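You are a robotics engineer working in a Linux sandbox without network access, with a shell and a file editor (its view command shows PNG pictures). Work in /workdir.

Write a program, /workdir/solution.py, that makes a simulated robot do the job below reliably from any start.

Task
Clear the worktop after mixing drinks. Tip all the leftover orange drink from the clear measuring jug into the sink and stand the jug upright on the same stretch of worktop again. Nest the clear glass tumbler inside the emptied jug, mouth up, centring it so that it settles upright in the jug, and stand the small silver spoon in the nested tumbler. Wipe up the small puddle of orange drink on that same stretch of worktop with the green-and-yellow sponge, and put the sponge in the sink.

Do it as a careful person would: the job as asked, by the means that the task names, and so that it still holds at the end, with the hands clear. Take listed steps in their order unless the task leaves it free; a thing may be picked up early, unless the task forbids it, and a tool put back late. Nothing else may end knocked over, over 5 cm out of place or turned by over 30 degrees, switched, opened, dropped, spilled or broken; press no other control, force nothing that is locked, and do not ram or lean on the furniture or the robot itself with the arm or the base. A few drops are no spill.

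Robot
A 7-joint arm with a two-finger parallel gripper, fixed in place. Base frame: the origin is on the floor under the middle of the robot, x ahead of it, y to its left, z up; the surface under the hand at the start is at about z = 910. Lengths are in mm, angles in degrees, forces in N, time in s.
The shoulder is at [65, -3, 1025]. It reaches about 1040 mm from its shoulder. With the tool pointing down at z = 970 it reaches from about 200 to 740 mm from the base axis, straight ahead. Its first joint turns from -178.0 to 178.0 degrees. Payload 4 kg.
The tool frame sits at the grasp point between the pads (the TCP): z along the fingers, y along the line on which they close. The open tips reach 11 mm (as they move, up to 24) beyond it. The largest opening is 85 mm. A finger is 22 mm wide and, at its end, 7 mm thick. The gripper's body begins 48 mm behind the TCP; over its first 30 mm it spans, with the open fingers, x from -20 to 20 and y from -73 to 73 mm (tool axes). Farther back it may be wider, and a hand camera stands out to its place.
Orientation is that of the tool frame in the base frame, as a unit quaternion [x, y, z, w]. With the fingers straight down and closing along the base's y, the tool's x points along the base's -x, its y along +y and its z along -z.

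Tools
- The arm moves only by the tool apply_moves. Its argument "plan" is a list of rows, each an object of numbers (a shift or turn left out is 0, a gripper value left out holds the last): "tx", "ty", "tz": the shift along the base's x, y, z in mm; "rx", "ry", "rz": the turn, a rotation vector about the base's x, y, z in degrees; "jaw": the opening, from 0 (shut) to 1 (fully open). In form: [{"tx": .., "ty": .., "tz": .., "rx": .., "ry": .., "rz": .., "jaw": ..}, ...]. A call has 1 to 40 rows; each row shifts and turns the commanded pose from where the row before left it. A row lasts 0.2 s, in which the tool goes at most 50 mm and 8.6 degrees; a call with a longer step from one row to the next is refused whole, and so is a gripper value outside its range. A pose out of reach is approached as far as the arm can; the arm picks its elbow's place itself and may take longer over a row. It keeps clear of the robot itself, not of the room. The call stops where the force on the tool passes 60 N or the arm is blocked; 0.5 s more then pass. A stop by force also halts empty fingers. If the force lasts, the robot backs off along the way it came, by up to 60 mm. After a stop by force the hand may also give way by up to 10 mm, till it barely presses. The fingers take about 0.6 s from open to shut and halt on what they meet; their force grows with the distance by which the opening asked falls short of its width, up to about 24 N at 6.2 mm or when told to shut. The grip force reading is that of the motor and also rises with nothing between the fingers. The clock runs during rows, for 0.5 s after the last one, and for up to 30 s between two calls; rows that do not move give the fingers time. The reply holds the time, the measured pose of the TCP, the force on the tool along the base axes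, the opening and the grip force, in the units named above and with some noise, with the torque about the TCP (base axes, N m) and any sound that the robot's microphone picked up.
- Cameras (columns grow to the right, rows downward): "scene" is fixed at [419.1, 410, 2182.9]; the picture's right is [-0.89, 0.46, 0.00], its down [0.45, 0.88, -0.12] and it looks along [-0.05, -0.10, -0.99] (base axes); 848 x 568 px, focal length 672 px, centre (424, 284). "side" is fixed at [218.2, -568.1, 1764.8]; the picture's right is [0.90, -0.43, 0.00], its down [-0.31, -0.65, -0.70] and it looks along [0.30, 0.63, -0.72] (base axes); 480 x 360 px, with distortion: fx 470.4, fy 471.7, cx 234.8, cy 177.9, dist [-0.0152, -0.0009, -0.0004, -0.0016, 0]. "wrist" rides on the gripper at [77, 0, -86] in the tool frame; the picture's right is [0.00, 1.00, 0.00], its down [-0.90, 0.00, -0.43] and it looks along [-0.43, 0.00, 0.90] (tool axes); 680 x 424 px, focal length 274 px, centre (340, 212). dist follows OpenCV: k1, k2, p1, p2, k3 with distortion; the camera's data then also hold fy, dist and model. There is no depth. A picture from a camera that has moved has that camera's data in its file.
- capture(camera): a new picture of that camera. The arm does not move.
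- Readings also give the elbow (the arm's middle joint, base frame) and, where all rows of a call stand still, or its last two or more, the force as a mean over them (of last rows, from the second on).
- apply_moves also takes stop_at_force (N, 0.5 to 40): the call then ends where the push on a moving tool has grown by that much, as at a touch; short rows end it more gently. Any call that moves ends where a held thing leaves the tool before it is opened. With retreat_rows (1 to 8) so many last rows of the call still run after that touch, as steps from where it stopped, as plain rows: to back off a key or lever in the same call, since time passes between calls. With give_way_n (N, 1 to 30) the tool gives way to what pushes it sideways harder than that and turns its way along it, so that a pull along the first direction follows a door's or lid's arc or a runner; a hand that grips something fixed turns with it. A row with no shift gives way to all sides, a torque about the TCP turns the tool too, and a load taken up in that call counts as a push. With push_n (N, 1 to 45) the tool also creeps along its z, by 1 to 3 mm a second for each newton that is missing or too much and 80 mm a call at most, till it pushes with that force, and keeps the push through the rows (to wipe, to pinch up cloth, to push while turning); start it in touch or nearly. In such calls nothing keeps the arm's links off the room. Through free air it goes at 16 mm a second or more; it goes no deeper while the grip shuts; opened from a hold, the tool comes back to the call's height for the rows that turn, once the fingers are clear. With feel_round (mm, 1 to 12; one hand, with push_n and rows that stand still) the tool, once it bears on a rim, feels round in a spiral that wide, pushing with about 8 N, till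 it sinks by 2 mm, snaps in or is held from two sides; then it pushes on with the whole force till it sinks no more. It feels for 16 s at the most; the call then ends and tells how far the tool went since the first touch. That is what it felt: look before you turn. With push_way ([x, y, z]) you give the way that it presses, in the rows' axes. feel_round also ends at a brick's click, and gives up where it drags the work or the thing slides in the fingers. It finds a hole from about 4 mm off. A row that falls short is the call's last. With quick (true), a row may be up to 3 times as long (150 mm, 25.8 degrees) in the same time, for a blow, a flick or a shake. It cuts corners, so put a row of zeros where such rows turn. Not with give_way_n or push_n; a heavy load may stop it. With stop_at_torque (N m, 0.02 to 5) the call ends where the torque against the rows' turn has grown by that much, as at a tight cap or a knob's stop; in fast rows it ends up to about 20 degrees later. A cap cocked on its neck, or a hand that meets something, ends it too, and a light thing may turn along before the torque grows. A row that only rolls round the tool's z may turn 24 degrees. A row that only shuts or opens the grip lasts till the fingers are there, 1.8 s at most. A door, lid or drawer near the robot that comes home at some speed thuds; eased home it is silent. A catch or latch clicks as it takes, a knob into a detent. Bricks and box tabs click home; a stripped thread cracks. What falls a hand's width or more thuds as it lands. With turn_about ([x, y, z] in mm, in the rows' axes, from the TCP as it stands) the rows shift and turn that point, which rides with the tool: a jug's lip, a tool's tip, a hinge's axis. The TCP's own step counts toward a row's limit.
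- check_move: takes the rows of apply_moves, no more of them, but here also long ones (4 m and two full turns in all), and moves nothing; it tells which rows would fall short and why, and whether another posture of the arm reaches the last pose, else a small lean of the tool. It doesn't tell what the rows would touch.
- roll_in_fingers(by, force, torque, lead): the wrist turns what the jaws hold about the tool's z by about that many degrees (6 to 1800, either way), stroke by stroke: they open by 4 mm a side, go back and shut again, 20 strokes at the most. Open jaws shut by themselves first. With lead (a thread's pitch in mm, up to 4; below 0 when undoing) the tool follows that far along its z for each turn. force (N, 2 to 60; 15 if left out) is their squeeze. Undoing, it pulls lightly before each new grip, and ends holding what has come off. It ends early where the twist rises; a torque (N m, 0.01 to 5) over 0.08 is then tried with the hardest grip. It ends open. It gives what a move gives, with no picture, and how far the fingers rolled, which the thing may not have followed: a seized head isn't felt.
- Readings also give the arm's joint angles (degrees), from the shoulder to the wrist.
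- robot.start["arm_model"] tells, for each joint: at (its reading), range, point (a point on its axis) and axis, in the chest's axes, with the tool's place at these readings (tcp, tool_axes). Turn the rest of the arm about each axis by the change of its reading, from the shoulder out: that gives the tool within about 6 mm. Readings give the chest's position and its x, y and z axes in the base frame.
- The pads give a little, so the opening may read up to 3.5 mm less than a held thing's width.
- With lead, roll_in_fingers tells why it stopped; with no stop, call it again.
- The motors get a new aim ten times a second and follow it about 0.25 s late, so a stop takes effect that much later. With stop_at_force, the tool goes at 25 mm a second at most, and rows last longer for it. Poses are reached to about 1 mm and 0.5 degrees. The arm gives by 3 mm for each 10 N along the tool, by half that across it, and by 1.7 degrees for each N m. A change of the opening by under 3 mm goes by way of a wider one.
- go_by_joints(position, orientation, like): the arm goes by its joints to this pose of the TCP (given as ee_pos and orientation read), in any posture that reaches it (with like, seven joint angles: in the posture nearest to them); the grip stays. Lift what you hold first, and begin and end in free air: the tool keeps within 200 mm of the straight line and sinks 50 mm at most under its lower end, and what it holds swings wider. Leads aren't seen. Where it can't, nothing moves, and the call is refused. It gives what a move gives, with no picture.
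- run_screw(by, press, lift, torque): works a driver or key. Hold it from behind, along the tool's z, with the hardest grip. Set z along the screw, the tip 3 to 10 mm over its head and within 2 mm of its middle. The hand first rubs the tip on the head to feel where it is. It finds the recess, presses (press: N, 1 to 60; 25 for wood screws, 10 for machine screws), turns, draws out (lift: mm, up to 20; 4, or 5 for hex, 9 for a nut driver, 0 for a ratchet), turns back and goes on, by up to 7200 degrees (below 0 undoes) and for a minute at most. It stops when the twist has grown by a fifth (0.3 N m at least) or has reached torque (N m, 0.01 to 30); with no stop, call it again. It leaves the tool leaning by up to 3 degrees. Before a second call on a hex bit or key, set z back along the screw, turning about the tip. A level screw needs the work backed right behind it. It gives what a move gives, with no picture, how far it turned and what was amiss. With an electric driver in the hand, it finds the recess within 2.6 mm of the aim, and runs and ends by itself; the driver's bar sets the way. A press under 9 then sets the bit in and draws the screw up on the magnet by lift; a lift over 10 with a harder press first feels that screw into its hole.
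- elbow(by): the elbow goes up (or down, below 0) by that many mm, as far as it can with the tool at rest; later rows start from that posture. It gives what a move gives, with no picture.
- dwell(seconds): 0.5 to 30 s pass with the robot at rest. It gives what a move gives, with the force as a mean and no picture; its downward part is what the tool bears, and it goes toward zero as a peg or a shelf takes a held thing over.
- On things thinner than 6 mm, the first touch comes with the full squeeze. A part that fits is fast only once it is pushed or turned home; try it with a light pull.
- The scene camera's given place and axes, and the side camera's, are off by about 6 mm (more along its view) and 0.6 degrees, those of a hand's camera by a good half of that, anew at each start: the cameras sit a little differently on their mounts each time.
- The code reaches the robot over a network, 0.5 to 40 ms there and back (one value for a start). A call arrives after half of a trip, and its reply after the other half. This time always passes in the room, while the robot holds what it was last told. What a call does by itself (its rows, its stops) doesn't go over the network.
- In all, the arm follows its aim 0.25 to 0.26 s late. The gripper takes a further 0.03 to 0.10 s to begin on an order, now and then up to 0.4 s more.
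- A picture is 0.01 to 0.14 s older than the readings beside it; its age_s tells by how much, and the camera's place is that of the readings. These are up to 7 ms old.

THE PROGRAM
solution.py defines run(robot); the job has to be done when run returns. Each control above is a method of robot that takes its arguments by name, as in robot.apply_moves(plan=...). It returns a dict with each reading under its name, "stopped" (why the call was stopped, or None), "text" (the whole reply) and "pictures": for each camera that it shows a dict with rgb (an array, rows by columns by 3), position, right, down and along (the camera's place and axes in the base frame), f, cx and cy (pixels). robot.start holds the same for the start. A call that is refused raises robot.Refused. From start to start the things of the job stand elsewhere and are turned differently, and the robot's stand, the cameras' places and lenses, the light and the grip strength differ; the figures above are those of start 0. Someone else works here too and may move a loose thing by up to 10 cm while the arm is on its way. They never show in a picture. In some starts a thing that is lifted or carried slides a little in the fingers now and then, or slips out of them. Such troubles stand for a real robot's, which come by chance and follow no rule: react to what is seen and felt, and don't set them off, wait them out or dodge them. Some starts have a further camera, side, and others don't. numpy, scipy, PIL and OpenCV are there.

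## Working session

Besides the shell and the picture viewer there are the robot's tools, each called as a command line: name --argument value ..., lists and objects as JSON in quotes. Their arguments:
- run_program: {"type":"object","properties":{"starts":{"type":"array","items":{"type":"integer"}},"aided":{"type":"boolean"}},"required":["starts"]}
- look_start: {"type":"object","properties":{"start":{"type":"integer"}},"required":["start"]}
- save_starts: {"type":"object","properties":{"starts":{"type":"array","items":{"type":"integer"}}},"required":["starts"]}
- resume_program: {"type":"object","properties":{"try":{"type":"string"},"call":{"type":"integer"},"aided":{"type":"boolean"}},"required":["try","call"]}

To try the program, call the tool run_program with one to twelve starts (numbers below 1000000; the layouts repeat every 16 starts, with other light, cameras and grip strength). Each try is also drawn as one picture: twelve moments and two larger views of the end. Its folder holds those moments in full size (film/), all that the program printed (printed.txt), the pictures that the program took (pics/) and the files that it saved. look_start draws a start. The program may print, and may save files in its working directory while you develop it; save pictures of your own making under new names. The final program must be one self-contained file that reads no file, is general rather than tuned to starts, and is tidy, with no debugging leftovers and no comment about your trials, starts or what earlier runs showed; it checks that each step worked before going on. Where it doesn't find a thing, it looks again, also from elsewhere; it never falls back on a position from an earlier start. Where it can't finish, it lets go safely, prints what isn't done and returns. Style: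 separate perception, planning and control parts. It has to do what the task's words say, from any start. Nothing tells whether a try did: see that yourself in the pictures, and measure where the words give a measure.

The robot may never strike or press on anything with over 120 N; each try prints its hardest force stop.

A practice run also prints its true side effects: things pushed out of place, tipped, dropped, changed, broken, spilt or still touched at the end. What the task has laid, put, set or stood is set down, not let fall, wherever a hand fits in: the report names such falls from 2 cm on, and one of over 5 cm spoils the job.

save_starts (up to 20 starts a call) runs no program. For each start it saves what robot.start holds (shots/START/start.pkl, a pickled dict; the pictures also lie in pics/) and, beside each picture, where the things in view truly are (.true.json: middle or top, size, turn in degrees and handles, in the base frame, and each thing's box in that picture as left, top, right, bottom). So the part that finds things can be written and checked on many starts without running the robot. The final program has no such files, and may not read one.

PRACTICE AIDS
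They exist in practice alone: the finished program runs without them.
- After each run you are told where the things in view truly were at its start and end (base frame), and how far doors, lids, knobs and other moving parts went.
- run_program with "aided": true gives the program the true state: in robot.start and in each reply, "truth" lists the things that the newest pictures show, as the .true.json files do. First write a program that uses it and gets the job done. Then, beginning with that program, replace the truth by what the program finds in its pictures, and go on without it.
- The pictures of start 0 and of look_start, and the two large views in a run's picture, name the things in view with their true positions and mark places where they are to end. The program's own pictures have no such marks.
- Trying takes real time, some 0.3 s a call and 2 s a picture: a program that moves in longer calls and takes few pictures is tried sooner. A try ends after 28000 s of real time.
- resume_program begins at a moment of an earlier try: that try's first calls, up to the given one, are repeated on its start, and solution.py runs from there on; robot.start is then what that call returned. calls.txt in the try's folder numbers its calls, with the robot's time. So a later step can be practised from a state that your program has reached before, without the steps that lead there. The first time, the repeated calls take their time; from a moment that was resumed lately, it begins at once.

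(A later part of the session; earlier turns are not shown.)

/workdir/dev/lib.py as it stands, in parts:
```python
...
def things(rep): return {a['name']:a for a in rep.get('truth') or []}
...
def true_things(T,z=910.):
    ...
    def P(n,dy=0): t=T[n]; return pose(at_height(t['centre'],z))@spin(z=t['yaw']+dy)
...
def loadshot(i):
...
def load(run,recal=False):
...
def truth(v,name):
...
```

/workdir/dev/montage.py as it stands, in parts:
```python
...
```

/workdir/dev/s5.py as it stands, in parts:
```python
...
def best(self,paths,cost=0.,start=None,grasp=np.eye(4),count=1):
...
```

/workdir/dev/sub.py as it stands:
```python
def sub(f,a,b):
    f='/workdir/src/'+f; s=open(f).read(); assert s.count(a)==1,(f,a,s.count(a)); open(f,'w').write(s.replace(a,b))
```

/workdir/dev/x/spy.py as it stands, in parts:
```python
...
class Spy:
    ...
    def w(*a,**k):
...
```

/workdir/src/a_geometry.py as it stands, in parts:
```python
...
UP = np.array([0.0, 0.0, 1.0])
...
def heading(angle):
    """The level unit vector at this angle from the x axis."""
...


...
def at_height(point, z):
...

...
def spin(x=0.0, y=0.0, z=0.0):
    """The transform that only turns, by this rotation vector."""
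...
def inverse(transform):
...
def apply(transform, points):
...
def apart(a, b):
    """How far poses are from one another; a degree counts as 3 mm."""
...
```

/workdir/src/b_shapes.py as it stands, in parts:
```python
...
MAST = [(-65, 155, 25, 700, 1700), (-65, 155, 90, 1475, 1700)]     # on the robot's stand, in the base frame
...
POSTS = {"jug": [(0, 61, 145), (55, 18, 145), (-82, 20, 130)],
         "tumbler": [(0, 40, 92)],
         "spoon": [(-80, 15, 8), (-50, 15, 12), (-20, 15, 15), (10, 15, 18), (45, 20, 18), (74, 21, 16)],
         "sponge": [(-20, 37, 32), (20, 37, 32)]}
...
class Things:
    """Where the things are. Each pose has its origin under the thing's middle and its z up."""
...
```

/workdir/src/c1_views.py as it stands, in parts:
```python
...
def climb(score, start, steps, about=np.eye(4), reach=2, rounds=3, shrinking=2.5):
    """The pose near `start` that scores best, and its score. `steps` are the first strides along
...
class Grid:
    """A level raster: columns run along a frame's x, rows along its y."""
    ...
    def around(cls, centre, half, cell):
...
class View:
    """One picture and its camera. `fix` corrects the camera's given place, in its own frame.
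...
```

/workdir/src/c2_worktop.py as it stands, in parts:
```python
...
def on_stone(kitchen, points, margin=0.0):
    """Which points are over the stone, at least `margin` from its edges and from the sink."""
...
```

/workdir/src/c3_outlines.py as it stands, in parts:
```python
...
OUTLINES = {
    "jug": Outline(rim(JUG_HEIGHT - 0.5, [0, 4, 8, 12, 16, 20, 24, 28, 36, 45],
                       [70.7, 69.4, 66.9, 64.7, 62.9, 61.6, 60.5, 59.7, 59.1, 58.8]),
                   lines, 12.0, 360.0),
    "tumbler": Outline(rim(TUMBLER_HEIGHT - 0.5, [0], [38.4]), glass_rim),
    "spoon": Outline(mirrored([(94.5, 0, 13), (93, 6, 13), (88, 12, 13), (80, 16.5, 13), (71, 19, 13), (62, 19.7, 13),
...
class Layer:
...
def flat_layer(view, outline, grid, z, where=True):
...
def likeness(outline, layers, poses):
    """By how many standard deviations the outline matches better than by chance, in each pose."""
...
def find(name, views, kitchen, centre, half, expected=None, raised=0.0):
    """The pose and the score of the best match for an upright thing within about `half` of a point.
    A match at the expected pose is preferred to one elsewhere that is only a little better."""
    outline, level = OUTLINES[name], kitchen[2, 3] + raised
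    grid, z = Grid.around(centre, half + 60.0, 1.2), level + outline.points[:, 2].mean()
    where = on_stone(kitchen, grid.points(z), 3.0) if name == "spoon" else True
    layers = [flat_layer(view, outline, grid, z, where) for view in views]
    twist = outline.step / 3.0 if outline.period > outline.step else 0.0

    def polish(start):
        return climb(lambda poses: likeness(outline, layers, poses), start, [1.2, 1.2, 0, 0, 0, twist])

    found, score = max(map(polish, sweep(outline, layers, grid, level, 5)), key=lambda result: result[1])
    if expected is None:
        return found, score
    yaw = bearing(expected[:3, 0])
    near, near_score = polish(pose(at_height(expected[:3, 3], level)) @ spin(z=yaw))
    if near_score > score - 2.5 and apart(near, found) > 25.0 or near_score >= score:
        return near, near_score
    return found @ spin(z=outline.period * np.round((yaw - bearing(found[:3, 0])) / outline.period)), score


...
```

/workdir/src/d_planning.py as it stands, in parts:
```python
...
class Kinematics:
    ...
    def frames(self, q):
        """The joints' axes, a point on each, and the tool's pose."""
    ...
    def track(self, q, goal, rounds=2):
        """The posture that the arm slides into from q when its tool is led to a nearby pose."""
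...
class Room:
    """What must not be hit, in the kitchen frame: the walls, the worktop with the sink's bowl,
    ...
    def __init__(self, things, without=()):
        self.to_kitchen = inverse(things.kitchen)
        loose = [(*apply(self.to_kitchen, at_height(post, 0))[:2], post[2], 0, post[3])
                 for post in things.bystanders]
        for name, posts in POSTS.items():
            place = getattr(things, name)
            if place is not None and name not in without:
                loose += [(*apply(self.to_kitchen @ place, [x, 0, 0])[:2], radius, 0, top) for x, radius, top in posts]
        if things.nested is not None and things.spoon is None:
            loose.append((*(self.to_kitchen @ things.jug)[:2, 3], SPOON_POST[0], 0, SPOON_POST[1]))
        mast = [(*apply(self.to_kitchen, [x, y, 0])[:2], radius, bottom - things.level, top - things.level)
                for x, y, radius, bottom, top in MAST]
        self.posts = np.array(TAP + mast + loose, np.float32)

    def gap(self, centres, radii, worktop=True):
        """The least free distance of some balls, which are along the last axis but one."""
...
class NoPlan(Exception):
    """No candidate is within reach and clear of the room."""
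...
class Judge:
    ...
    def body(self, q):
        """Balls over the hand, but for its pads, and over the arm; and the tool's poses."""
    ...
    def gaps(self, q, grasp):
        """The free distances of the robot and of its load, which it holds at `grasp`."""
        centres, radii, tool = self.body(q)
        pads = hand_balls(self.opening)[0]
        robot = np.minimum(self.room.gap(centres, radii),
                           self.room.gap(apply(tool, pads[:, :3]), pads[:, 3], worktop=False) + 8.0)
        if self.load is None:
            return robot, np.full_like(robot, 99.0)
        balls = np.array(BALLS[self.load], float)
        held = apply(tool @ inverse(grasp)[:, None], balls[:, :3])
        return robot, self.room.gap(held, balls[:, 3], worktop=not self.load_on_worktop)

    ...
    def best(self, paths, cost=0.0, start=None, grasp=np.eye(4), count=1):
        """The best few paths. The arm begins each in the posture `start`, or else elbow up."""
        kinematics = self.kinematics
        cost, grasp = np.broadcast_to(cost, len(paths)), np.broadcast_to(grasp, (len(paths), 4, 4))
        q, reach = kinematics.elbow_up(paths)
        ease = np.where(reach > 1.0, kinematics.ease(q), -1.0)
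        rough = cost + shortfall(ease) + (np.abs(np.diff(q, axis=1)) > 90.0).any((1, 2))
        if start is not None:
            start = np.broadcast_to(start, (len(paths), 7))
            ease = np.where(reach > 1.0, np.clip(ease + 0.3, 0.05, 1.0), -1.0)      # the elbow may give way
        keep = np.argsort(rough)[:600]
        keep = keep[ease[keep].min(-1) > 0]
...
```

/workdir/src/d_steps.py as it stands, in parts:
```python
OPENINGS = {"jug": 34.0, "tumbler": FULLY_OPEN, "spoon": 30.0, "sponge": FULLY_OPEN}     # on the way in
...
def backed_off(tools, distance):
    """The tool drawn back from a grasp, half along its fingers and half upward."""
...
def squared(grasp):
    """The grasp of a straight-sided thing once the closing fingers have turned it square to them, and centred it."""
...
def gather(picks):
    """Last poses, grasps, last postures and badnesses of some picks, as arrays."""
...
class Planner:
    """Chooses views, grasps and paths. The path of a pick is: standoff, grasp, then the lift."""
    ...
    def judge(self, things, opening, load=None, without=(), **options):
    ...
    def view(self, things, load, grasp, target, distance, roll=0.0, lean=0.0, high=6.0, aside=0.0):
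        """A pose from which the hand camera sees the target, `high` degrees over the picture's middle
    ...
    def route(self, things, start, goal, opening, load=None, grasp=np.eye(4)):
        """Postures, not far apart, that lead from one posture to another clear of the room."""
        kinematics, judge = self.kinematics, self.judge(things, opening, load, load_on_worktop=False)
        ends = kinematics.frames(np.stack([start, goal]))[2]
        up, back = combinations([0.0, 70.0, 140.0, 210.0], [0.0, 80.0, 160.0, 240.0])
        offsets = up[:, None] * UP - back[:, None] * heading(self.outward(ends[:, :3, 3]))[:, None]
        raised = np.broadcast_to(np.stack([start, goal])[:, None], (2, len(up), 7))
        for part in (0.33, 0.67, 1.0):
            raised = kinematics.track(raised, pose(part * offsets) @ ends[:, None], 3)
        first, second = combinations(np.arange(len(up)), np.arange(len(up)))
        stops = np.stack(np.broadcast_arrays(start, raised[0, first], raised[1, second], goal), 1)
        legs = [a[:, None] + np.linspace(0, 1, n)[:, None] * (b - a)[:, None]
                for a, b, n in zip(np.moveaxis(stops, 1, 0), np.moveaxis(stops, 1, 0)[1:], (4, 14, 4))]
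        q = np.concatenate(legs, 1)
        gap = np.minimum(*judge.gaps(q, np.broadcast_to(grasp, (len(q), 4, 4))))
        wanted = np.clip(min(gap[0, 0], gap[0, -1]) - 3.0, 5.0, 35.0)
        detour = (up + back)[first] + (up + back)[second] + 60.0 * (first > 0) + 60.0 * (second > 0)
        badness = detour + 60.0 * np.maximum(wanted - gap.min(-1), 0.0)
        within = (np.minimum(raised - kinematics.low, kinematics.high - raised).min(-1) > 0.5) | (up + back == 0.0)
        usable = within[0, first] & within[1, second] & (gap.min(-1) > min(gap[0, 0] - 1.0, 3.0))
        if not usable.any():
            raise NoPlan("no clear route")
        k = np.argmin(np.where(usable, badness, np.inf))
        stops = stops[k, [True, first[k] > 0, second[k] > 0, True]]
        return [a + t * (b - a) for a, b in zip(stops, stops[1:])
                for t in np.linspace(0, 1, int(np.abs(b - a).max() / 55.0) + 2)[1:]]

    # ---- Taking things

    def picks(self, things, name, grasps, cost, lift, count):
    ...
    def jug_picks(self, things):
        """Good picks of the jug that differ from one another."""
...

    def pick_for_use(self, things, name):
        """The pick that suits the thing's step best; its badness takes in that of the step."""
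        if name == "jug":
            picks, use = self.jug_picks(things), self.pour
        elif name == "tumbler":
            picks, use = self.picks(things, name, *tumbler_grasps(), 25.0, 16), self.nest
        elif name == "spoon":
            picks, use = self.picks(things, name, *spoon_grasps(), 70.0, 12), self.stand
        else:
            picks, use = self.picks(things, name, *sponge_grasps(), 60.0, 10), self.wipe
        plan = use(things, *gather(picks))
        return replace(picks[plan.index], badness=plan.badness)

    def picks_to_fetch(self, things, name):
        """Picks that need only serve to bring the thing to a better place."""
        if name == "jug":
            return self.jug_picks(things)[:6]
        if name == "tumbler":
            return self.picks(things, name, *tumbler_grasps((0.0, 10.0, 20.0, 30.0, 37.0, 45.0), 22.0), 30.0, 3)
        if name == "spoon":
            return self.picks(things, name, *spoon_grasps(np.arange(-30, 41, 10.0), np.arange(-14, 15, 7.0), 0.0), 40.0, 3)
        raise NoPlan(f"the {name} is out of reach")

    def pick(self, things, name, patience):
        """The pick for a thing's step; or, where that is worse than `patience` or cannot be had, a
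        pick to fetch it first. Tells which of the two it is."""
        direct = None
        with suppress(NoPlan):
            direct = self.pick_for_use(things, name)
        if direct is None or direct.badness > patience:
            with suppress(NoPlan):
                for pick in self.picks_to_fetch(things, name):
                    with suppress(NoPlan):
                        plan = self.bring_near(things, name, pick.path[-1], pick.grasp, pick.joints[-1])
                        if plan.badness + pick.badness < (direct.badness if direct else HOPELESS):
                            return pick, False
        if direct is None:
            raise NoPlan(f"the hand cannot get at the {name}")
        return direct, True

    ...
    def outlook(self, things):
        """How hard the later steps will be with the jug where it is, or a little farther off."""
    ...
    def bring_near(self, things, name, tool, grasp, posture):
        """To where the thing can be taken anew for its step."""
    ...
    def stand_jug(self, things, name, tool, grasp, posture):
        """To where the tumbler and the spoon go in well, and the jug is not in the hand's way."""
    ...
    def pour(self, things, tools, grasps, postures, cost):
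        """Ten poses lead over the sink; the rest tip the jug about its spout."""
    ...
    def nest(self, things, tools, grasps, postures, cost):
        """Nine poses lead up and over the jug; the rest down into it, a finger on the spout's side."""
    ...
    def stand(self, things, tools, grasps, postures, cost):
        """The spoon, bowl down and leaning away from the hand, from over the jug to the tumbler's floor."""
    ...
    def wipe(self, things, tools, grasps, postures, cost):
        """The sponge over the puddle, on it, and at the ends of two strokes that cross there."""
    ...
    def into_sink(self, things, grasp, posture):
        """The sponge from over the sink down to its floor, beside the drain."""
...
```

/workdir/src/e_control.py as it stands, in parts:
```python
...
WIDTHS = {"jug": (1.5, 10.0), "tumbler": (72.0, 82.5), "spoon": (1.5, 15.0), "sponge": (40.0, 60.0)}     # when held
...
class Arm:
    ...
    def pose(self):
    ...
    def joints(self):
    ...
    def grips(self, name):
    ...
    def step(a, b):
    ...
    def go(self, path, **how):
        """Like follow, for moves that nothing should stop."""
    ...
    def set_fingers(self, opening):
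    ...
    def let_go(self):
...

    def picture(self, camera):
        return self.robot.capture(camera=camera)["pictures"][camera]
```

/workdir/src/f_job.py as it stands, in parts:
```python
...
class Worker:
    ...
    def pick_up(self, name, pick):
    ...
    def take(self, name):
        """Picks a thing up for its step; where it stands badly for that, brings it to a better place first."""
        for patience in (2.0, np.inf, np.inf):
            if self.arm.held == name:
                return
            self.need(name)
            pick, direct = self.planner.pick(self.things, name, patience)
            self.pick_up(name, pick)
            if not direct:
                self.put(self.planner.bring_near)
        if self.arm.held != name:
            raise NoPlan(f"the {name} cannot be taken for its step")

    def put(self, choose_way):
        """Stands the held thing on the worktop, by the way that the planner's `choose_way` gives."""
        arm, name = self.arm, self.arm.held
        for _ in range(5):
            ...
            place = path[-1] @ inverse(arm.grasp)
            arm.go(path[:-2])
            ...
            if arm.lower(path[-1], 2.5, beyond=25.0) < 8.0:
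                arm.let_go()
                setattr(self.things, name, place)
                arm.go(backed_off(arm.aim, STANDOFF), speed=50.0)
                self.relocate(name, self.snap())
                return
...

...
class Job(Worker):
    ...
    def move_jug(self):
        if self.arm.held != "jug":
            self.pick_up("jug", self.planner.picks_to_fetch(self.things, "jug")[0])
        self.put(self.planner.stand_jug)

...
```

```bash
cd /workdir; python3 - <<'E'
import sys; sys.path.insert(0,'dev')
from sub import sub
sub('c3_outlines.py','''    near, near_score = polish(pose(at_height(expected[:3, 3], level)) @ spin(z=yaw))
    if near_score > score - 2.5 and apart(near, found) > 25.0 or near_score >= score:
        return near, near_score
''','''    for start in (expected, found):
        kept, kept_score = polish(pose(at_height(start[:3, 3], level)) @ spin(z=yaw))
        if kept_score > score - 2.5 and apart(kept, found) > 25.0 or kept_score >= score:
            return kept, kept_score
''')
sub('c3_outlines.py','''    A match at the expected pose is preferred to one elsewhere that is only a little better."""''','''    A match at the expected pose, or else turned as expected, is preferred to one that is only a little better."""''')
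E
cd dev; cat > s8.py <<'E'
from lib import *
import sys
for run in sys.argv[1:]:
    L=pickle.load(open(sorted(glob.glob(f'/workdir/runs/*{run}/log.pkl'))[-1],'rb')); T={}; w=85; out=[]
    for i,(n,k,r) in enumerate(L):
        T={**T,**things(r)}; w=r.get('grip_width',w)
        if n=='capture' and k['camera']=='wrist' and 'survey' not in k['tag'] and k['things'] and k['things']['jug'] is not None and k['held']!='jug' and ('jug/put' in k['tag'] or k['tag'].endswith('nest_tumbler/snap') or 'look_at_jug' in k['tag'] or ('jug' in k['tag'].split('/')[0] and 'aimed' in k['tag'])):
            v=View(r['pictures']['wrist'],min(w,85),k['fix']); v.T=T; t=truth(v,'jug'); th=Things(**k['things'])
            if T['measuring jug']['centre'][2]!=982: continue
            o=OUTLINES['jug']; grid=Grid.around(t[:3,3],120.,1.2); lay=[flat_layer(v,o,grid,910+144.5)]
            res=[climb(lambda p:likeness(o,lay,p),t@spin(z=a),[1.2,1.2,0,0,0,0])[1] for a in np.arange(0,360,6.)]
            good=max(res[:2]+res[-1:]); bad=max(res[4:-3])
            out.append('%s:%.1f/%.1f'%(k['tag'].split('/')[-2][:4],good,bad))
    print(run,*out,flush=True)
E
timeout 550 python3 s8.py start53 start{59..68} start5{0,1,4,5,6,7}
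```

```text
start53 aime:13.1/14.4 aime:13.2/12.0 put:12.6/12.7 nest:11.5/11.5
start59 aime:13.8/13.2 aime:12.5/12.3 put:12.3/11.2 nest:9.9/11.4 nest:15.5/14.0 look:16.1/14.0 look:15.2/13.2 look:13.7/12.0
start60 aime:15.1/12.2 aime:13.4/10.8 put:14.5/11.9 nest:14.6/12.1 nest:17.0/14.6 look:18.1/15.6 look:14.1/13.8 look:15.1/13.5
start61 aime:15.1/13.8 aime:13.2/12.6 put:14.8/12.5 nest:12.3/11.6 nest:16.4/14.3 look:17.5/14.6 look:15.4/13.7 look:13.7/11.9
start62 aime:14.0/12.8 aime:13.2/13.0 put:14.4/13.2 nest:13.9/12.6 nest:19.3/16.0 look:18.1/14.9 look:16.9/13.0 look:15.3/13.2
start63 aime:15.8/14.7 aime:14.3/13.3 put:14.1/14.0 nest:11.0/12.2 nest:16.0/14.9 look:15.3/14.2 look:15.4/12.9 look:12.6/10.9
start64 aime:15.2/12.4 aime:14.6/12.2 put:15.9/12.8 nest:14.7/12.7 nest:19.1/15.1 look:18.8/16.4 look:15.4/12.8 look:15.4/14.1
start65 aime:15.4/14.4 aime:16.0/14.0 put:14.0/13.2 nest:12.1/11.8 nest:12.7/11.4 nest:15.1/12.6
start66 aime:15.3/14.0 aime:12.4/12.8 put:16.5/14.6 nest:14.3/12.7 nest:13.3/12.8 look:19.5/15.7 look:18.8/16.3 look:15.8/12.0
start67 aime:15.6/14.8 aime:13.9/13.6 put:13.6/13.2 nest:12.4/10.4 nest:16.7/13.9 look:17.7/15.5 look:14.6/12.1 look:13.7/12.7
start68 aime:12.3/11.2 aime:12.5/12.5 put:16.4/15.5 nest:12.2/11.3 nest:15.6/13.9 look:16.6/14.4 look:17.2/13.8 look:13.6/12.6
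start50 aime:15.1/14.2 aime:12.1/12.4 put:15.3/13.9 nest:13.8/12.7 nest:14.4/13.5 look:19.8/15.7 look:17.0/15.4 look:16.3/12.7
start51 aime:14.6/13.0 aime:13.1/11.9 aime:16.0/15.5 aime:15.3/15.1 put:11.6/11.2 nest:13.9/11.7 nest:18.3/15.2 look:15.9/12.5 look:14.7/13.2 look:12.0/10.1
start54 aime:15.9/15.4 aime:14.8/14.1 aime:15.7/14.5 aime:14.9/13.5 put:15.1/14.1 nest:14.1/12.0 nest:16.5/14.6 look:17.7/14.3 look:17.8/13.6 look:14.9/12.6
start55 aime:12.8/12.5 aime:12.4/12.1 aime:13.1/11.4 aime:13.0/11.5 put:14.4/11.8 nest:13.9/12.5 nest:17.9/15.8 look:18.1/15.3 look:16.4/13.9 look:15.2/11.9
start56 aime:15.5/14.6 aime:14.5/13.7 put:15.8/13.5 nest:14.2/11.9 nest:13.8/12.2 look:19.2/15.3 look:16.4/13.1 look:15.7/13.7
start57 aime:14.6/12.7 aime:13.7/12.1 put:15.5/14.5 nest:14.1/12.9 nest:15.6/13.1 look:18.0/14.8 look:15.6/14.0 look:14.5/12.6
```

```bash
cd /workdir; python3 - <<'E'
import sys; sys.path.insert(0,'dev')
from sub import sub
sub('d_planning.py','''        robot = np.minimum(self.room.gap(centres, radii),
                           self.room.gap(apply(tool, pads[:, :3]), pads[:, 3], worktop=False) + 8.0)
''','''        # The pads have to come closer to things than the rest, so their distance counts for more.
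        robot = np.minimum(self.room.gap(centres, radii),
                           1.4 * self.room.gap(apply(tool, pads[:, :3]), pads[:, 3], worktop=False))
''')
sub('d_steps.py','''        wanted = np.clip(min(gap[0, 0], gap[0, -1]) - 3.0, 5.0, 35.0)
        detour = (up + back)[first] + (up + back)[second] + 60.0 * (first > 0) + 60.0 * (second > 0)
        badness = detour + 60.0 * np.maximum(wanted - gap.min(-1), 0.0)
''','''        at_ends = min(gap[0, 0], gap[0, -1]) - 2.0
        detour = (up + back)[first] + (up + back)[second] + 60.0 * (first > 0) + 60.0 * (second > 0)
        badness = detour + 60.0 * np.maximum(min(at_ends, 40.0) - gap.min(-1), 0.0)
''')
sub('d_steps.py','''(gap.min(-1) > min(gap[0, 0] - 1.0, 3.0))''','''(gap.min(-1) > min(at_ends, 18.0))''')
E
cd dev; cat > s9.py <<'E'
from lib import *
import sys
# every travel of the logged runs, planned again: how close do the routes come, and do they still exist?
for run in sys.argv[1:]:
    L=pickle.load(open(sorted(glob.glob(f'/workdir/runs/*{run}/log.pkl'))[-1],'rb')); P=Planner(L[0][2]); out=[]; r0=L[0][2]; i=1; t=time.time(); cnt=0
    while i<len(L):
        n,k,r=L[i]
        if n=='go_by_joints':
            j=i
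            while j+1<len(L) and L[j+1][0]=='go_by_joints': j+=1
            th=Things(**k['things']); q0=np.array(r0['joint angles']); q1=np.array(L[j][1]['like']); w=min(r0['grip_width'],85)
            J=P.judge(th,w,k['held'],load_on_worktop=False); cnt+=1
            try:
                rt=[q0]+P.route(th,q0,q1,w,k['held'],k['grasp']); q=np.concatenate([np.linspace(a,b,12) for a,b in zip(rt,rt[1:])])
                g=np.minimum(*J.gaps(q[None],k['grasp'][None]))[0]
                if g.min()<22: out.append('%d %s:%.0f/%.0f/%.0f'%(i,k['tag'].split('/')[0][:6],g[0],g.min(),g[-1]))
            except NoPlan: out.append('%d %s:NONE'%(i,k['tag'][:20]))
            i=j; r=L[j][2]
        if 'ee_pos' in r: r0=r
        i+=1
    print(run,'%.2fs'%((time.time()-t)/cnt),*out,flush=True)
E
timeout 550 python3 s9.py start{34..68}
```

```text
start34 0.06s
start35 0.04s 74 survey:99/10/10 76 survey:10/10/26 82 survey:34/2/2 84 survey:2/2/70 140 wipe_p:60/18/18 143 wipe_puddle/look/tra:NONE 152 wipe_p:88/18/18 155 wipe_puddle/wipe_pud:NONE
start36 0.05s 124 stand_:29/21/28 148 wipe_puddle/look/tra:NONE 151 wipe_p:20/20/64 161 wipe_puddle/wipe_pud:NONE 164 lay_sp:21/21/33
start37 0.05s
start38 0.05s 122 stand_:24/22/67 138 wipe_p:20/20/83
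start39 0.04s 74 survey:21/21/99 112 survey:22/22/99 148 survey:20/20/99 185 survey:21/21/99 255 stand_:99/16/16 297 wipe_p:22/22/99
start40 0.04s
start41 0.04s
start42 0.05s 91 stand_:59/22/25
start43 0.05s 131 wipe_puddle/look/tra:NONE 134 wipe_p:20/20/60 143 wipe_puddle/wipe_pud:NONE 146 lay_sp:21/21/51
start44 0.04s 69 stand_:99/20/22 73 stand_spoon/look/tra:NONE 104 stand_:28/22/22 109 stand_spoon/stand_sp:NONE
start45 0.04s 2 survey:6/6/99
start46 0.05s
start47 0.07s 140 wipe_p:84/19/20
start48 0.06s
start49 0.04s 84 stand_:19/19/94
start50 0.04s 2 survey:14/14/99
start51 0.04s 42 survey:20/20/99 170 wipe_p:53/19/33
start52 0.04s 124 stand_:19/19/67 151 wipe_puddle/wipe_pud:NONE 154 lay_sp:19/19/33
start53 0.03s
start54 0.04s 2 survey:2/2/99 34 survey:17/17/99 136 stand_:113/21/25 166 wipe_p:19/19/89
start55 0.04s
start56 0.05s
start57 0.04s 2 survey:15/15/99
start58 0.04s 78 survey:18/18/99 110 survey:15/15/99
start59 0.04s 85 stand_:22/22/102 131 wipe_puddle/wipe_pud:NONE 134 lay_sp:21/21/51
start60 0.04s 96 stand_:33/19/22 101 stand_spoon/stand_sp:NONE
start61 0.04s
start62 0.04s
start63 0.04s 125 wipe_p:84/17/21 136 wipe_p:21/18/45
start64 0.05s
start65 0.04s 73 stand_spoon/stand_sp:NONE 77 survey:-135/-140/95
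start66 0.05s
start67 0.04s 127 wipe_p:53/20/33
start68 0.05s 121 stand_:20/19/67 147 wipe_puddle/wipe_pud:NONE 150 lay_sp:21/21/33
```

```bash
cd /workdir; sed -i 's/min(at_ends, 18.0))/min(at_ends, 1.0))/' src/d_steps.py; cd dev; timeout 550 python3 s9.py start{35,36,43,44,52,59,60,65,68}
```

```text
start35 0.04s 74 survey:99/10/10 76 survey:10/10/26 82 survey:34/2/2 84 survey:2/2/70 140 wipe_p:60/18/18 143 wipe_p:19/7/33 152 wipe_p:88/18/18 155 wipe_p:18/8/33
start36 0.05s 124 stand_:29/21/28 148 wipe_p:35/13/21 151 wipe_p:20/20/64 161 wipe_p:34/15/21 164 lay_sp:21/21/33
start43 0.04s 131 wipe_p:36/14/21 134 wipe_p:20/20/60 143 wipe_p:36/15/21 146 lay_sp:21/21/51
start44 0.06s 69 stand_:99/16/22 73 stand_:23/10/43 104 stand_:28/22/22 109 stand_:24/10/43
start52 0.05s 124 stand_:19/19/67 151 wipe_p:37/16/21 154 lay_sp:19/19/33
start59 0.05s 85 stand_:22/22/102 131 wipe_p:39/15/21 134 lay_sp:21/21/51
start60 0.04s 96 stand_:33/19/22 101 stand_:18/3/59
start65 0.04s 73 stand_:99/-6/24 77 survey:-135/-140/95
start68 0.04s 121 stand_:20/19/67 147 wipe_p:35/16/21 150 lay_sp:21/21/33
```

```bash
cd /workdir/dev; cat > s10.py <<'E'
from lib import *
for run,i in (('start35',143),('start36',148),('start44',73),('start44',69),('start60',101),('start59',131),('start65',73),('start35',82)):
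    L=pickle.load(open(sorted(glob.glob(f'/workdir/runs/*{run}/log.pkl'))[-1],'rb')); P=Planner(L[0][2])
    n,k,r=L[i]; j=i
    while L[j+1][0]=='go_by_joints': j+=1
    r0=[e[2] for e in L[:i] if 'ee_pos' in e[2]][-1]
    th=Things(**k['things']); q0=np.array(r0['joint angles']); q1=np.array(L[j][1]['like']); w=min(r0['grip_width'],85)
    J=P.judge(th,w,k['held'],load_on_worktop=False); rt=[q0]+P.route(th,q0,q1,w,k['held'],k['grasp']); q=np.concatenate([np.linspace(a,b,12) for a,b in zip(rt,rt[1:])])
    gr,gl=J.gaps(q[None],k['grasp'][None]); m=np.argmin(np.minimum(gr,gl)); c,rad,tool=J.body(q[m]); posts=J.room.posts.copy(); best=[]
    b=[float(J.room.gap(c[x:x+1],rad[x:x+1])) for x in range(len(rad))]
    for p in posts:
        J.room.posts=p[None]; best.append(min(g[0,0] for g in J.gaps(q[None,m:m+1],k['grasp'][None])))
    J.room.posts=posts[:0]; none=min(g[0,0] for g in J.gaps(q[None,m:m+1],k['grasp'][None]))
    print(run,i,k['tag'][-30:],'at',m,'of',len(q),'robot %.0f load %.0f'%(gr[0,m],gl[0,m]),'ball',np.argmin(b),'%.0f'%min(b),'post',posts[np.argmin(best)],'walls %.0f'%none)
    print('    ',[a.round().astype(int).tolist() for a in (q0,q1)],[P.kinematics.frames(a)[2][:3,3].round().astype(int).tolist() for a in rt])
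E
timeout 100 python3 s10.py
```

```text
start35 143 wipe_puddle/look/travel/swing at 9 of 24 robot 7 load 87 ball 18 7 post [  97.1 -607.6   90.   565.   790. ] walls 87
     [[-48, -5, 0, 112, -32, 78, 30], [8, -13, 0, 124, 38, 73, -44]] [[348, -74, 1086], [250, -83, 1030], [282, -151, 1072]]
start36 148 wipe_puddle/look/travel/swing at 16 of 24 robot 13 load 88 ball 18 13 post [  47.1 -607.1   90.   565.   790. ] walls 88
     [[-53, -2, 0, 110, -32, 77, 28], [-2, -11, 0, 122, 38, 71, -42]] [[354, -119, 1085], [259, -119, 1029], [279, -187, 1072]]
start44 73 stand_spoon/look/travel/swing at 9 of 48 robot 10 load 99 ball 18 10 post [  96.9 -658.6   90.   565.   790. ] walls 99
     [[0, -16, 0, 122, 50, 63, -129], [-44, -1, 0, 88, 0, 74, 0]] [[330, -210, 1131], [328, -241, 1186], [340, -260, 1243], [352, -284, 1313], [352, -284, 1173]]
start44 69 stand_spoon/look/travel/swing at 31 of 36 robot 16 load 99 ball 18 16 post [  96.9 -658.6   90.   565.   790. ] walls 99
     [[-36, 20, 13, 60, -5, 100, 4], [0, -17, 0, 123, 50, 62, -129]] [[384, -314, 1168], [350, -270, 1151], [328, -244, 1140], [330, -210, 1131]]
start60 101 /look_at_jug/look/travel/swing at 8 of 48 robot 3 load 99 ball 18 3 post [  94.7 -655.8   90.   565.   790. ] walls 99
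     [[-5, -19, -1, 128, 53, 53, -116], [-43, 1, 0, 85, 0, 74, 0]] [[336, -215, 1126], [336, -257, 1190], [350, -275, 1247], [370, -288, 1313], [370, -288, 1173]]
start59 131 /wipe_puddle/look/travel/swing at 17 of 24 robot 15 load 86 ball 18 15 post [  44.8 -607.3   90.   565.   790. ] walls 86
     [[-50, -2, 3, 110, -32, 77, 28], [-3, -10, 0, 122, 38, 71, -42]] [[356, -122, 1085], [261, -122, 1029], [280, -190, 1072]]
start65 73 _jug/take/pick_up/travel/swing at 20 of 24 robot -6 load 99 ball 0 28 post [ 652.3 -181.1   61.     0.   145. ] walls 99
     [[9, 32, 0, 41, 0, 108, 11], [17, 66, 0, 8, 20, 115, 49]] [[574, 80, 1168], [495, 68, 1238], [692, 97, 996]]
start35 82 survey/look/travel/swing at 11 of 12 robot 2 load 99 ball 18 2 post [  97.2 -608.8   90.   565.   790. ] walls 99
     [[-56, -2, -4, 103, -28, 44, 62], [-34, -8, 0, 108, -30, 46, 64]] [[434, -310, 1159], [476, -152, 1160]]
```

```bash
cd /workdir; python3 - <<'E'
import sys; sys.path.insert(0,'dev')
from sub import sub
sub('d_planning.py','''                for x, y, radius, bottom, top in MAST]
''','''                for x, y, radius, bottom, top in MAST if "mast" not in without]
''')
sub('d_steps.py','''        kinematics, judge = self.kinematics, self.judge(things, opening, load, load_on_worktop=False)
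''','''        kinematics = self.kinematics
''')
sub('d_steps.py','''        gap = np.minimum(*judge.gaps(q, np.broadcast_to(grasp, (len(q), 4, 4))))
        at_ends = min(gap[0, 0], gap[0, -1]) - 2.0
        detour = (up + back)[first] + (up + back)[second] + 60.0 * (first > 0) + 60.0 * (second > 0)
        badness = detour + 60.0 * np.maximum(min(at_ends, 40.0) - gap.min(-1), 0.0)
        within = (np.minimum(raised - kinematics.low, kinematics.high - raised).min(-1) > 0.5) | (up + back == 0.0)
        usable = within[0, first] & within[1, second] & (gap.min(-1) > min(at_ends, 1.0))
''','''        within = (np.minimum(raised - kinematics.low, kinematics.high - raised).min(-1) > 0.5) | (up + back == 0.0)
        usable = within[0, first] & within[1, second]
        badness = (up + back)[first] + (up + back)[second] + 60.0 * (first > 0) + 60.0 * (second > 0)
        # The robot guards itself against its mast, so that may be passed more closely.
        for without, least in (((), 1.0), (("mast",), 18.0)):
            judge = self.judge(things, opening, load, without, load_on_worktop=False)
            gap = np.minimum(*judge.gaps(q, np.broadcast_to(grasp, (len(q), 4, 4))))
            at_ends = min(gap[0, 0], gap[0, -1]) - 2.0
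            usable &= gap.min(-1) > min(at_ends, least)
            badness += 30.0 * np.maximum(min(at_ends, 40.0) - gap.min(-1), 0.0)
''')
sub('d_steps.py','''    def pick_for_use(self, things, name):
        """The pick that suits the thing's step best; its badness takes in that of the step."""
''','''    def with_route(self, things, name, picks, posture):
        """Those of the picks that the arm can get to from a posture."""
        found = []
        for pick in picks:
            with suppress(NoPlan):
                self.route(things, posture, pick.joints[0], OPENINGS[name])
                found.append(pick)
        if not found:
            raise NoPlan(f"no clear route to the {name}")
        return found

    def pick_for_use(self, things, name, posture=None):
        """The pick that suits the thing's step best; its badness takes in that of the step."""
''')
sub('d_steps.py','''        plan = use(things, *gather(picks))
''','''        if posture is not None:
            picks = self.with_route(things, name, picks, posture)
        plan = use(things, *gather(picks))
''')
sub('d_steps.py','''    def pick(self, things, name, patience):''','''    def pick(self, things, name, posture, patience):''')
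sub('d_steps.py','''            direct = self.pick_for_use(things, name)''','''            direct = self.pick_for_use(things, name, posture)''')
sub('d_steps.py','''                for pick in self.picks_to_fetch(things, name):''','''                for pick in self.with_route(things, name, self.picks_to_fetch(things, name), posture)[:4]:''')
sub('d_steps.py','''            return self.jug_picks(things)[:6]''','''            return self.jug_picks(things)[:12]''')
sub('d_steps.py','''22.0), 30.0, 3)''','''22.0), 30.0, 12)''')
sub('d_steps.py','''0.0), 40.0, 3)''','''0.0), 40.0, 12)''')
sub('f_job.py','''self.planner.pick(self.things, name, patience)''','''self.planner.pick(self.things, name, self.arm.joints, patience)''')
sub('f_job.py','''            self.pick_up("jug", self.planner.picks_to_fetch(self.things, "jug")[0])
''','''            picks = self.planner.picks_to_fetch(self.things, "jug")
            self.pick_up("jug", self.planner.with_route(self.things, "jug", picks, self.arm.joints)[0])
''')
sub('f_job.py','''                    arm.let_go()
            arm.go(path[::-1][1:], speed=60.0)
''','''                    arm.let_go()
                    arm.unwedge("tumbler")
            arm.go(path[::-1][1:], speed=60.0)
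''')
sub('e_control.py','''    def picture(self, camera):''','''    def unwedge(self, name):
        """Fingers that could not open in a narrow place close a little, so as not to lift what is round them.
        If the thing has not come free, they hold it again."""
        if self.opening < OPENINGS[name] - 1.5:
            self.set_fingers(WIDTHS[name][0] - 1.0)
            self.held = name if self.grips(name) else None

    def picture(self, camera):''')
E
cd dev; timeout 550 python3 s9.py start{35,36,43,44,52,59,60,65,68}; grep -n "pick(" tplan.py; grep -h "nest_tumbler/let_go/set_fingers/rest" ../runs/01[3-6]*/dev.txt | sed 's/.* w //' | cut -d' ' -f1 | sort | uniq -c
```

```text
start35 0.11s 74 survey:99/10/10 76 survey:10/10/26 82 survey:34/2/2 84 survey:2/2/70 140 wipe_p:60/18/18 143 wipe_p:19/7/33 152 wipe_p:88/18/18 155 wipe_p:18/8/33
start36 0.10s 148 wipe_p:35/13/21 151 wipe_p:20/20/64 161 wipe_p:34/15/21 164 lay_sp:21/21/33
start43 0.09s 131 wipe_p:36/14/21 134 wipe_p:20/20/60 143 wipe_p:36/15/21 146 lay_sp:21/21/51
start44 0.11s 69 stand_:99/16/22 73 stand_:23/5/43 104 stand_:28/22/22 109 stand_:24/10/43
start52 0.11s 124 stand_:19/19/67 151 wipe_p:37/16/21 154 lay_sp:19/19/33
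start59 0.11s 85 stand_:22/22/102 131 wipe_p:39/15/21 134 lay_sp:21/21/51
start60 0.10s 96 stand_:33/19/22 101 stand_:18/3/59
start65 0.08s 73 stand_spoon/stand_sp:NONE 77 survey:-135/-140/95
start68 0.08s 121 stand_:20/19/67 147 wipe_p:35/16/21 150 lay_sp:21/21/33
8:            pick,direct=P.pick(th,name,2.0 if n==0 else 99)
      1 80.3
      2 84.9
      4 85.0
      4 85.1
     10 85.2
      5 85.3
      3 85.4
      4 85.5
```

```bash
cd /workdir/dev; cat tplan.py; cat > s11.py <<'E'
from lib import *
L=pickle.load(open('/workdir/runs/016_start65/log.pkl','rb')); P=Planner(L[0][2])
th=Things(**L[73][1]['things']); q0=np.array(L[72][2]['joint angles']); t=time.time()
try:
    p,d=P.pick(th,'spoon',q0,2.0); print(d,p.badness,p.path[0][:3,3],p.joints[0]); rt=P.route(th,q0,p.joints[0],30.); print([P.kinematics.frames(a)[2][:3,3] for a in rt]); print(P.judge(th,30.,without=['spoon']).gaps(p.joints[None],p.grasp[None]))
except NoPlan as e: print(e)
print(time.time()-t, P.outlook(th))
p=P.with_route(th,'jug',P.picks_to_fetch(th,'jug'),q0)[0]; print(p.badness)
pl=P.stand_jug(th,'jug',p.path[-1],p.grasp,p.joints[-1]); print(pl.badness,(pl.path[-1]@inverse(p.grasp))[:3,3])
E
timeout 100 python3 s11.py
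```

```text
from lib import *
def desc(G): z=G[:3,2]; return 't%.0f'%np.degrees(np.arccos(min(1,-z[2])))
def sim(s,th,verbose=True):
    P=Planner(s); K=inverse(th.kitchen); out=[]; step='jug'; t0=time.time()
    def take(name):
        nonlocal th
        for n in range(3):
            pick,direct=P.pick(th,name,2.0 if n==0 else 99)
            if direct: out.append('%s b%.1f %s'%(name,pick.badness,desc(pick.grasp))+(' CAM%+d'%np.sign(pick.grasp[0,0]) if name=='spoon' else '')); return pick
            sd=P.bring_near(th,name,pick.path[-1],pick.grasp,pick.joints[-1]); th=replace(th,**{name:sd.path[-1]@inverse(pick.grasp)})
            out.append('FETCH b%.1f %s b%.1f %s'%(pick.badness,desc(pick.grasp),sd.badness,apply(K,getattr(th,name)[:3,3])[:2].round()))
        raise NoPlan('loop')
    try:
        pick=take('jug'); G=pick.grasp; pl=P.pour(th,*gather([pick])); step='stand'
        sd=P.stand_jug(th,'jug',pl.path[9],G,pl.joints[9]); th=replace(th,jug=sd.path[-1]@inverse(G)); out.append('stand b%.1f %s r%.0f'%(sd.badness,apply(K,th.jug[:3,3])[:2].round(),P.reach(th.jug[:3,3]))); step='tumbler'
        pick=take('tumbler'); th=replace(th,tumbler=None,nested=np.eye(4)); step='spoon'
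        pick=take('spoon'); pl=P.stand(th,*gather([replace(pick,grasp=squared(pick.grasp))])); vw=P.view(th,'spoon',pick.grasp,th.jug[:3,3]+100*UP,270.,high=14.,aside=25.); P.route(th,pick.joints[-1],vw.joints[0],12,'spoon',pick.grasp); r=P.route(th,vw.joints[0],pl.joints[0],12,'spoon',pick.grasp); out.append(desc(pl.path[0])); th=replace(th,spoon=None,spoon_stands=True); step='sponge'
        pick=take('sponge'); G=pick.grasp; w=P.wipe(th,*gather([pick])); step='sink'; sk=P.into_sink(th,G,w.joints[-1])
        r=P.route(th,pick.joints[-1],w.joints[0],50,'sponge',G); [P.view(th,'sponge',G,th.puddle[:3,3],260.,high=16.,aside=a,lean=l) for a,l in((30.,0.),(-30.,10.))]; P.view(th,None,G,apply(th.kitchen,[0,-40,-170]),420.); r2=P.route(th,w.joints[-1],sk.joints[0],50,'sponge',G); step=None
    except NoPlan as e: out.append(f'FAIL at {step}: {e}')
    if verbose or step: print(' | '.join(out),'t%.0f'%(time.time()-t0))
    return step
if __name__=='__main__':
    for i in map(int,sys.argv[1:]) if sys.argv[1:] else range(16):
        s,T=loadshot(i); print(i,end=' '); sim(s,true_things(T))
the hand cannot get at the spoon
0.40491247177124023 10.301387265906628
0.0760204081632653
0.7998609969083829 [527.7 120.5 910. ]
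```

```bash
cd /workdir/dev; cat > tplan.py <<'E'
from lib import *
def desc(G): z=G[:3,2]; return 't%.0f'%np.degrees(np.arccos(min(1,-z[2])))
def nudge(th,name,rng):
    for _ in range(200):
        p=pose(rng.uniform(50,100)*heading(rng.uniform(0,360)))@getattr(th,name); posts=np.array(POSTS[name],float); c=apply(p,posts[:,:1]*[1,0,0])
        if Room(th,[name]).gap(c+5*UP,posts[:,1],worktop=False)>10 and on_stone(th.kitchen,c,posts[:,1]+5).all() and (name=='sponge' or np.linalg.norm(c-th.puddle[:3,3],axis=-1).min()>60):
            return replace(th,**{name:p})
    return th
def sim(s,th,verbose=True,rng=None,what=None):
    P=Planner(s); K=inverse(th.kitchen); out=[]; step='jug'; t0=time.time()
    q=P.view(th,None,np.eye(4),apply(th.kitchen,[390,-110,0.]),400.,roll=60.).joints[0]
    def take(name):
        nonlocal th,q
        for n in range(3):
            pick,direct=P.pick(th,name,q,2.0 if n==0 else np.inf); q=pick.joints[-1]
            if direct: out.append('%s b%.1f %s'%(name,pick.badness,desc(pick.grasp))); return pick
            sd=P.bring_near(th,name,pick.path[-1],pick.grasp,pick.joints[-1]); th=replace(th,**{name:sd.path[-1]@inverse(pick.grasp)}); q=P.kinematics.track(sd.joints[-1],backed_off(sd.path[-1],60.),4)
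            out.append('FETCH b%.1f %s b%.1f'%(pick.badness,desc(pick.grasp),sd.badness))
        raise NoPlan('loop')
    def take_for_jug(name):
        nonlocal th,q
        try: return take(name)
        except NoPlan:
            p=P.with_route(th,'jug',P.picks_to_fetch(th,'jug'),q)[0]; sd=P.stand_jug(th,'jug',p.path[-1],p.grasp,p.joints[-1]); th=replace(th,jug=sd.path[-1]@inverse(p.grasp)); q=P.kinematics.track(sd.joints[-1],backed_off(sd.path[-1],60.),4); out.append('MOVEJUG')
            return take(name)
    try:
        if what in ('jug','tumbler','spoon','sponge'): th=nudge(th,what,rng)
        pick=take('jug'); G=pick.grasp; pl=P.pour(th,*gather([pick])); step='stand'
        sd=P.stand_jug(th,'jug',pl.path[9],G,pl.joints[9]); th=replace(th,jug=sd.path[-1]@inverse(G)); out.append('stand b%.1f %s'%(sd.badness,apply(K,th.jug[:3,3])[:2].round())); step='tumbler'
        q=P.kinematics.track(sd.joints[-1],backed_off(sd.path[-1],60.),4)
        if what=='Tumbler': th=nudge(th,'tumbler',rng)
        pick=take_for_jug('tumbler')
        if what=='Jug': th=nudge(replace(th,tumbler=None),'jug',rng)
        try: pl=P.nest(th,*gather([pick]))
        except NoPlan:
            sd=P.bring_near(th,'tumbler',pick.path[-1],pick.grasp,pick.joints[-1]); th=replace(th,tumbler=sd.path[-1]@inverse(pick.grasp)); out.append('BACK'); pick=take_for_jug('tumbler'); pl=P.nest(th,*gather([pick]))
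        q=pl.joints[8]; th=replace(th,tumbler=None,nested=np.eye(4)); step='spoon'
        if what=='Spoon': th=nudge(th,'spoon',rng)
        pick=take_for_jug('spoon'); pl=P.stand(th,*gather([replace(pick,grasp=squared(pick.grasp))])); vw=P.view(th,'spoon',pick.grasp,th.jug[:3,3]+100*UP,270.,high=14.,aside=25.); P.route(th,pick.joints[-1],vw.joints[0],12,'spoon',pick.grasp); r=P.route(th,vw.joints[0],pl.joints[0],12,'spoon',pick.grasp); th=replace(th,spoon=None,spoon_stands=True); step='sponge'
        q=P.view(th,None,np.eye(4),th.jug[:3,3]+100*UP,270.).joints[0]
        if what=='Sponge': th=nudge(th,'sponge',rng)
        pick=take('sponge'); G=pick.grasp; w=P.wipe(th,*gather([pick])); step='wipe'; sk=P.into_sink(th,G,w.joints[-1])
        r=P.route(th,pick.joints[-1],w.joints[0],50,'sponge',G); q=w.joints[0]; step='views'
        for a,l in((30.,0.),(-30.,10.)): v=P.view(th,'sponge',G,th.puddle[:3,3],260.,high=16.,aside=a,lean=l); P.route(th,q,v.joints[0],50,'sponge',G); q=v.joints[0]
        step='sink'; P.view(th,None,G,apply(th.kitchen,[0,-40,-170]),420.); r2=P.route(th,q,sk.joints[0],50,'sponge',G); step=None
    except NoPlan as e: out.append(f'FAIL at {step}: {e}')
    if verbose or step or 'MOVEJUG' in out: print(' | '.join(out),'t%.0f'%(time.time()-t0),{n:apply(K,getattr(th,n)[:3,3])[:2].round().tolist() for n in POSTS if getattr(th,n) is not None} if step else '',flush=True)
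    return step,th
if __name__=='__main__':
    if sys.argv[1:]:
        for seed in range(int(sys.argv[1]),int(sys.argv[2])):
            i=seed%16; s,T=loadshot(i); rng=np.random.default_rng(seed); what=rng.choice(['jug','Tumbler','Jug','Jug','Spoon','Sponge','Sponge'])
            print(f'[{seed} {what}]',end=' '); sim(s,true_things(T),False,rng,what)
    else:
        for i in range(16): s,T=loadshot(i); print(i,end=' '); sim(s,true_things(T))
E
export OMP_NUM_THREADS=1; (timeout 570 python3 tplan.py 0 64 > /tmp/a.txt 2>&1 &) ; timeout 570 python3 tplan.py 64 128 > /tmp/b.txt 2>&1; sleep 5; cat /tmp/a.txt /tmp/b.txt | sed -E 's/(\[[0-9]+ [A-Za-z]+\] )+(\[[0-9]+ [A-Za-z]+\] )/\2/' | cut -c1-260
```

```text
[6 Jug] jug b0.5 t40 | stand b4.1 [ 708. -206.] | FETCH b0.3 t20 b0.7 | tumbler b0.5 t0 | BACK | MOVEJUG | tumbler b0.5 t0 | spoon b0.9 t10 | sponge b0.7 t40 t21 
[9 Jug] jug b0.6 t40 | stand b3.4 [ 788. -206.] | FETCH b0.3 t20 b0.5 | tumbler b0.5 t0 | BACK | MOVEJUG | tumbler b0.5 t0 | spoon b0.3 t10 | sponge b0.0 t0 t22 
[16 Jug] jug b0.6 t30 | stand b1.8 [ 708. -146.] | tumbler b0.5 t0 | BACK | MOVEJUG | tumbler b0.5 t0 | spoon b0.3 t10 | sponge b0.0 t0 t21 
[31 Jug] jug b1.4 t15 | stand b3.3 [348.  14.] | FETCH b0.3 t20 b0.8 | tumbler b0.5 t0 | spoon b0.3 t10 | FAIL at sponge: the hand cannot get at the sponge t11 {'jug': [395.0, -11.0], 'sponge': [521.0, -35.0]}
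[64 Jug] jug b0.6 t30 | stand b1.8 [ 708. -146.] | tumbler b0.5 t0 | BACK | MOVEJUG | tumbler b0.5 t0 | spoon b0.3 t10 | sponge b0.0 t0 t17 
[88 Jug] jug b0.9 t40 | stand b2.3 [ 588. -206.] | FETCH b0.6 t37 b0.2 | tumbler b0.0 t0 | spoon b0.4 t20 | FAIL at sponge: the hand cannot get at the sponge t9 {'jug': [571.0, -152.0], 'sponge': [493.0, -45.0]}
[92 Jug] jug b0.7 t15 | stand b1.6 [ 568. -186.] | tumbler b0.1 t0 | spoon b0.3 t10 | FAIL at sponge: the hand cannot get at the sponge t12 {'jug': [525.0, -218.0], 'sponge': [300.0, 3.0]}
[95 Jug] jug b1.4 t15 | stand b3.3 [348.  14.] | FETCH b0.3 t20 b0.8 | tumbler b0.5 t0 | spoon b0.3 t10 | FAIL at sponge: the hand cannot get at the sponge t10 {'jug': [434.0, 38.0], 'sponge': [521.0, -35.0]}
[103 Jug] jug b0.5 t30 | stand b6.8 [548. -86.] | tumbler b0.5 t0 | BACK | tumbler b0.5 t0 | spoon b0.9 t10 | FAIL at sponge: the hand cannot get at the sponge t12 {'jug': [492.0, -61.0], 'sponge': [446.0, 252.0]}
[111 Jug] jug b1.4 t15 | stand b3.3 [348.  14.] | FETCH b0.3 t20 b0.8 | tumbler b0.5 t0 | spoon b0.3 t10 | FAIL at sponge: the hand cannot get at the sponge t13 {'jug': [350.0, -44.0], 'sponge': [521.0, -35.0]}
```

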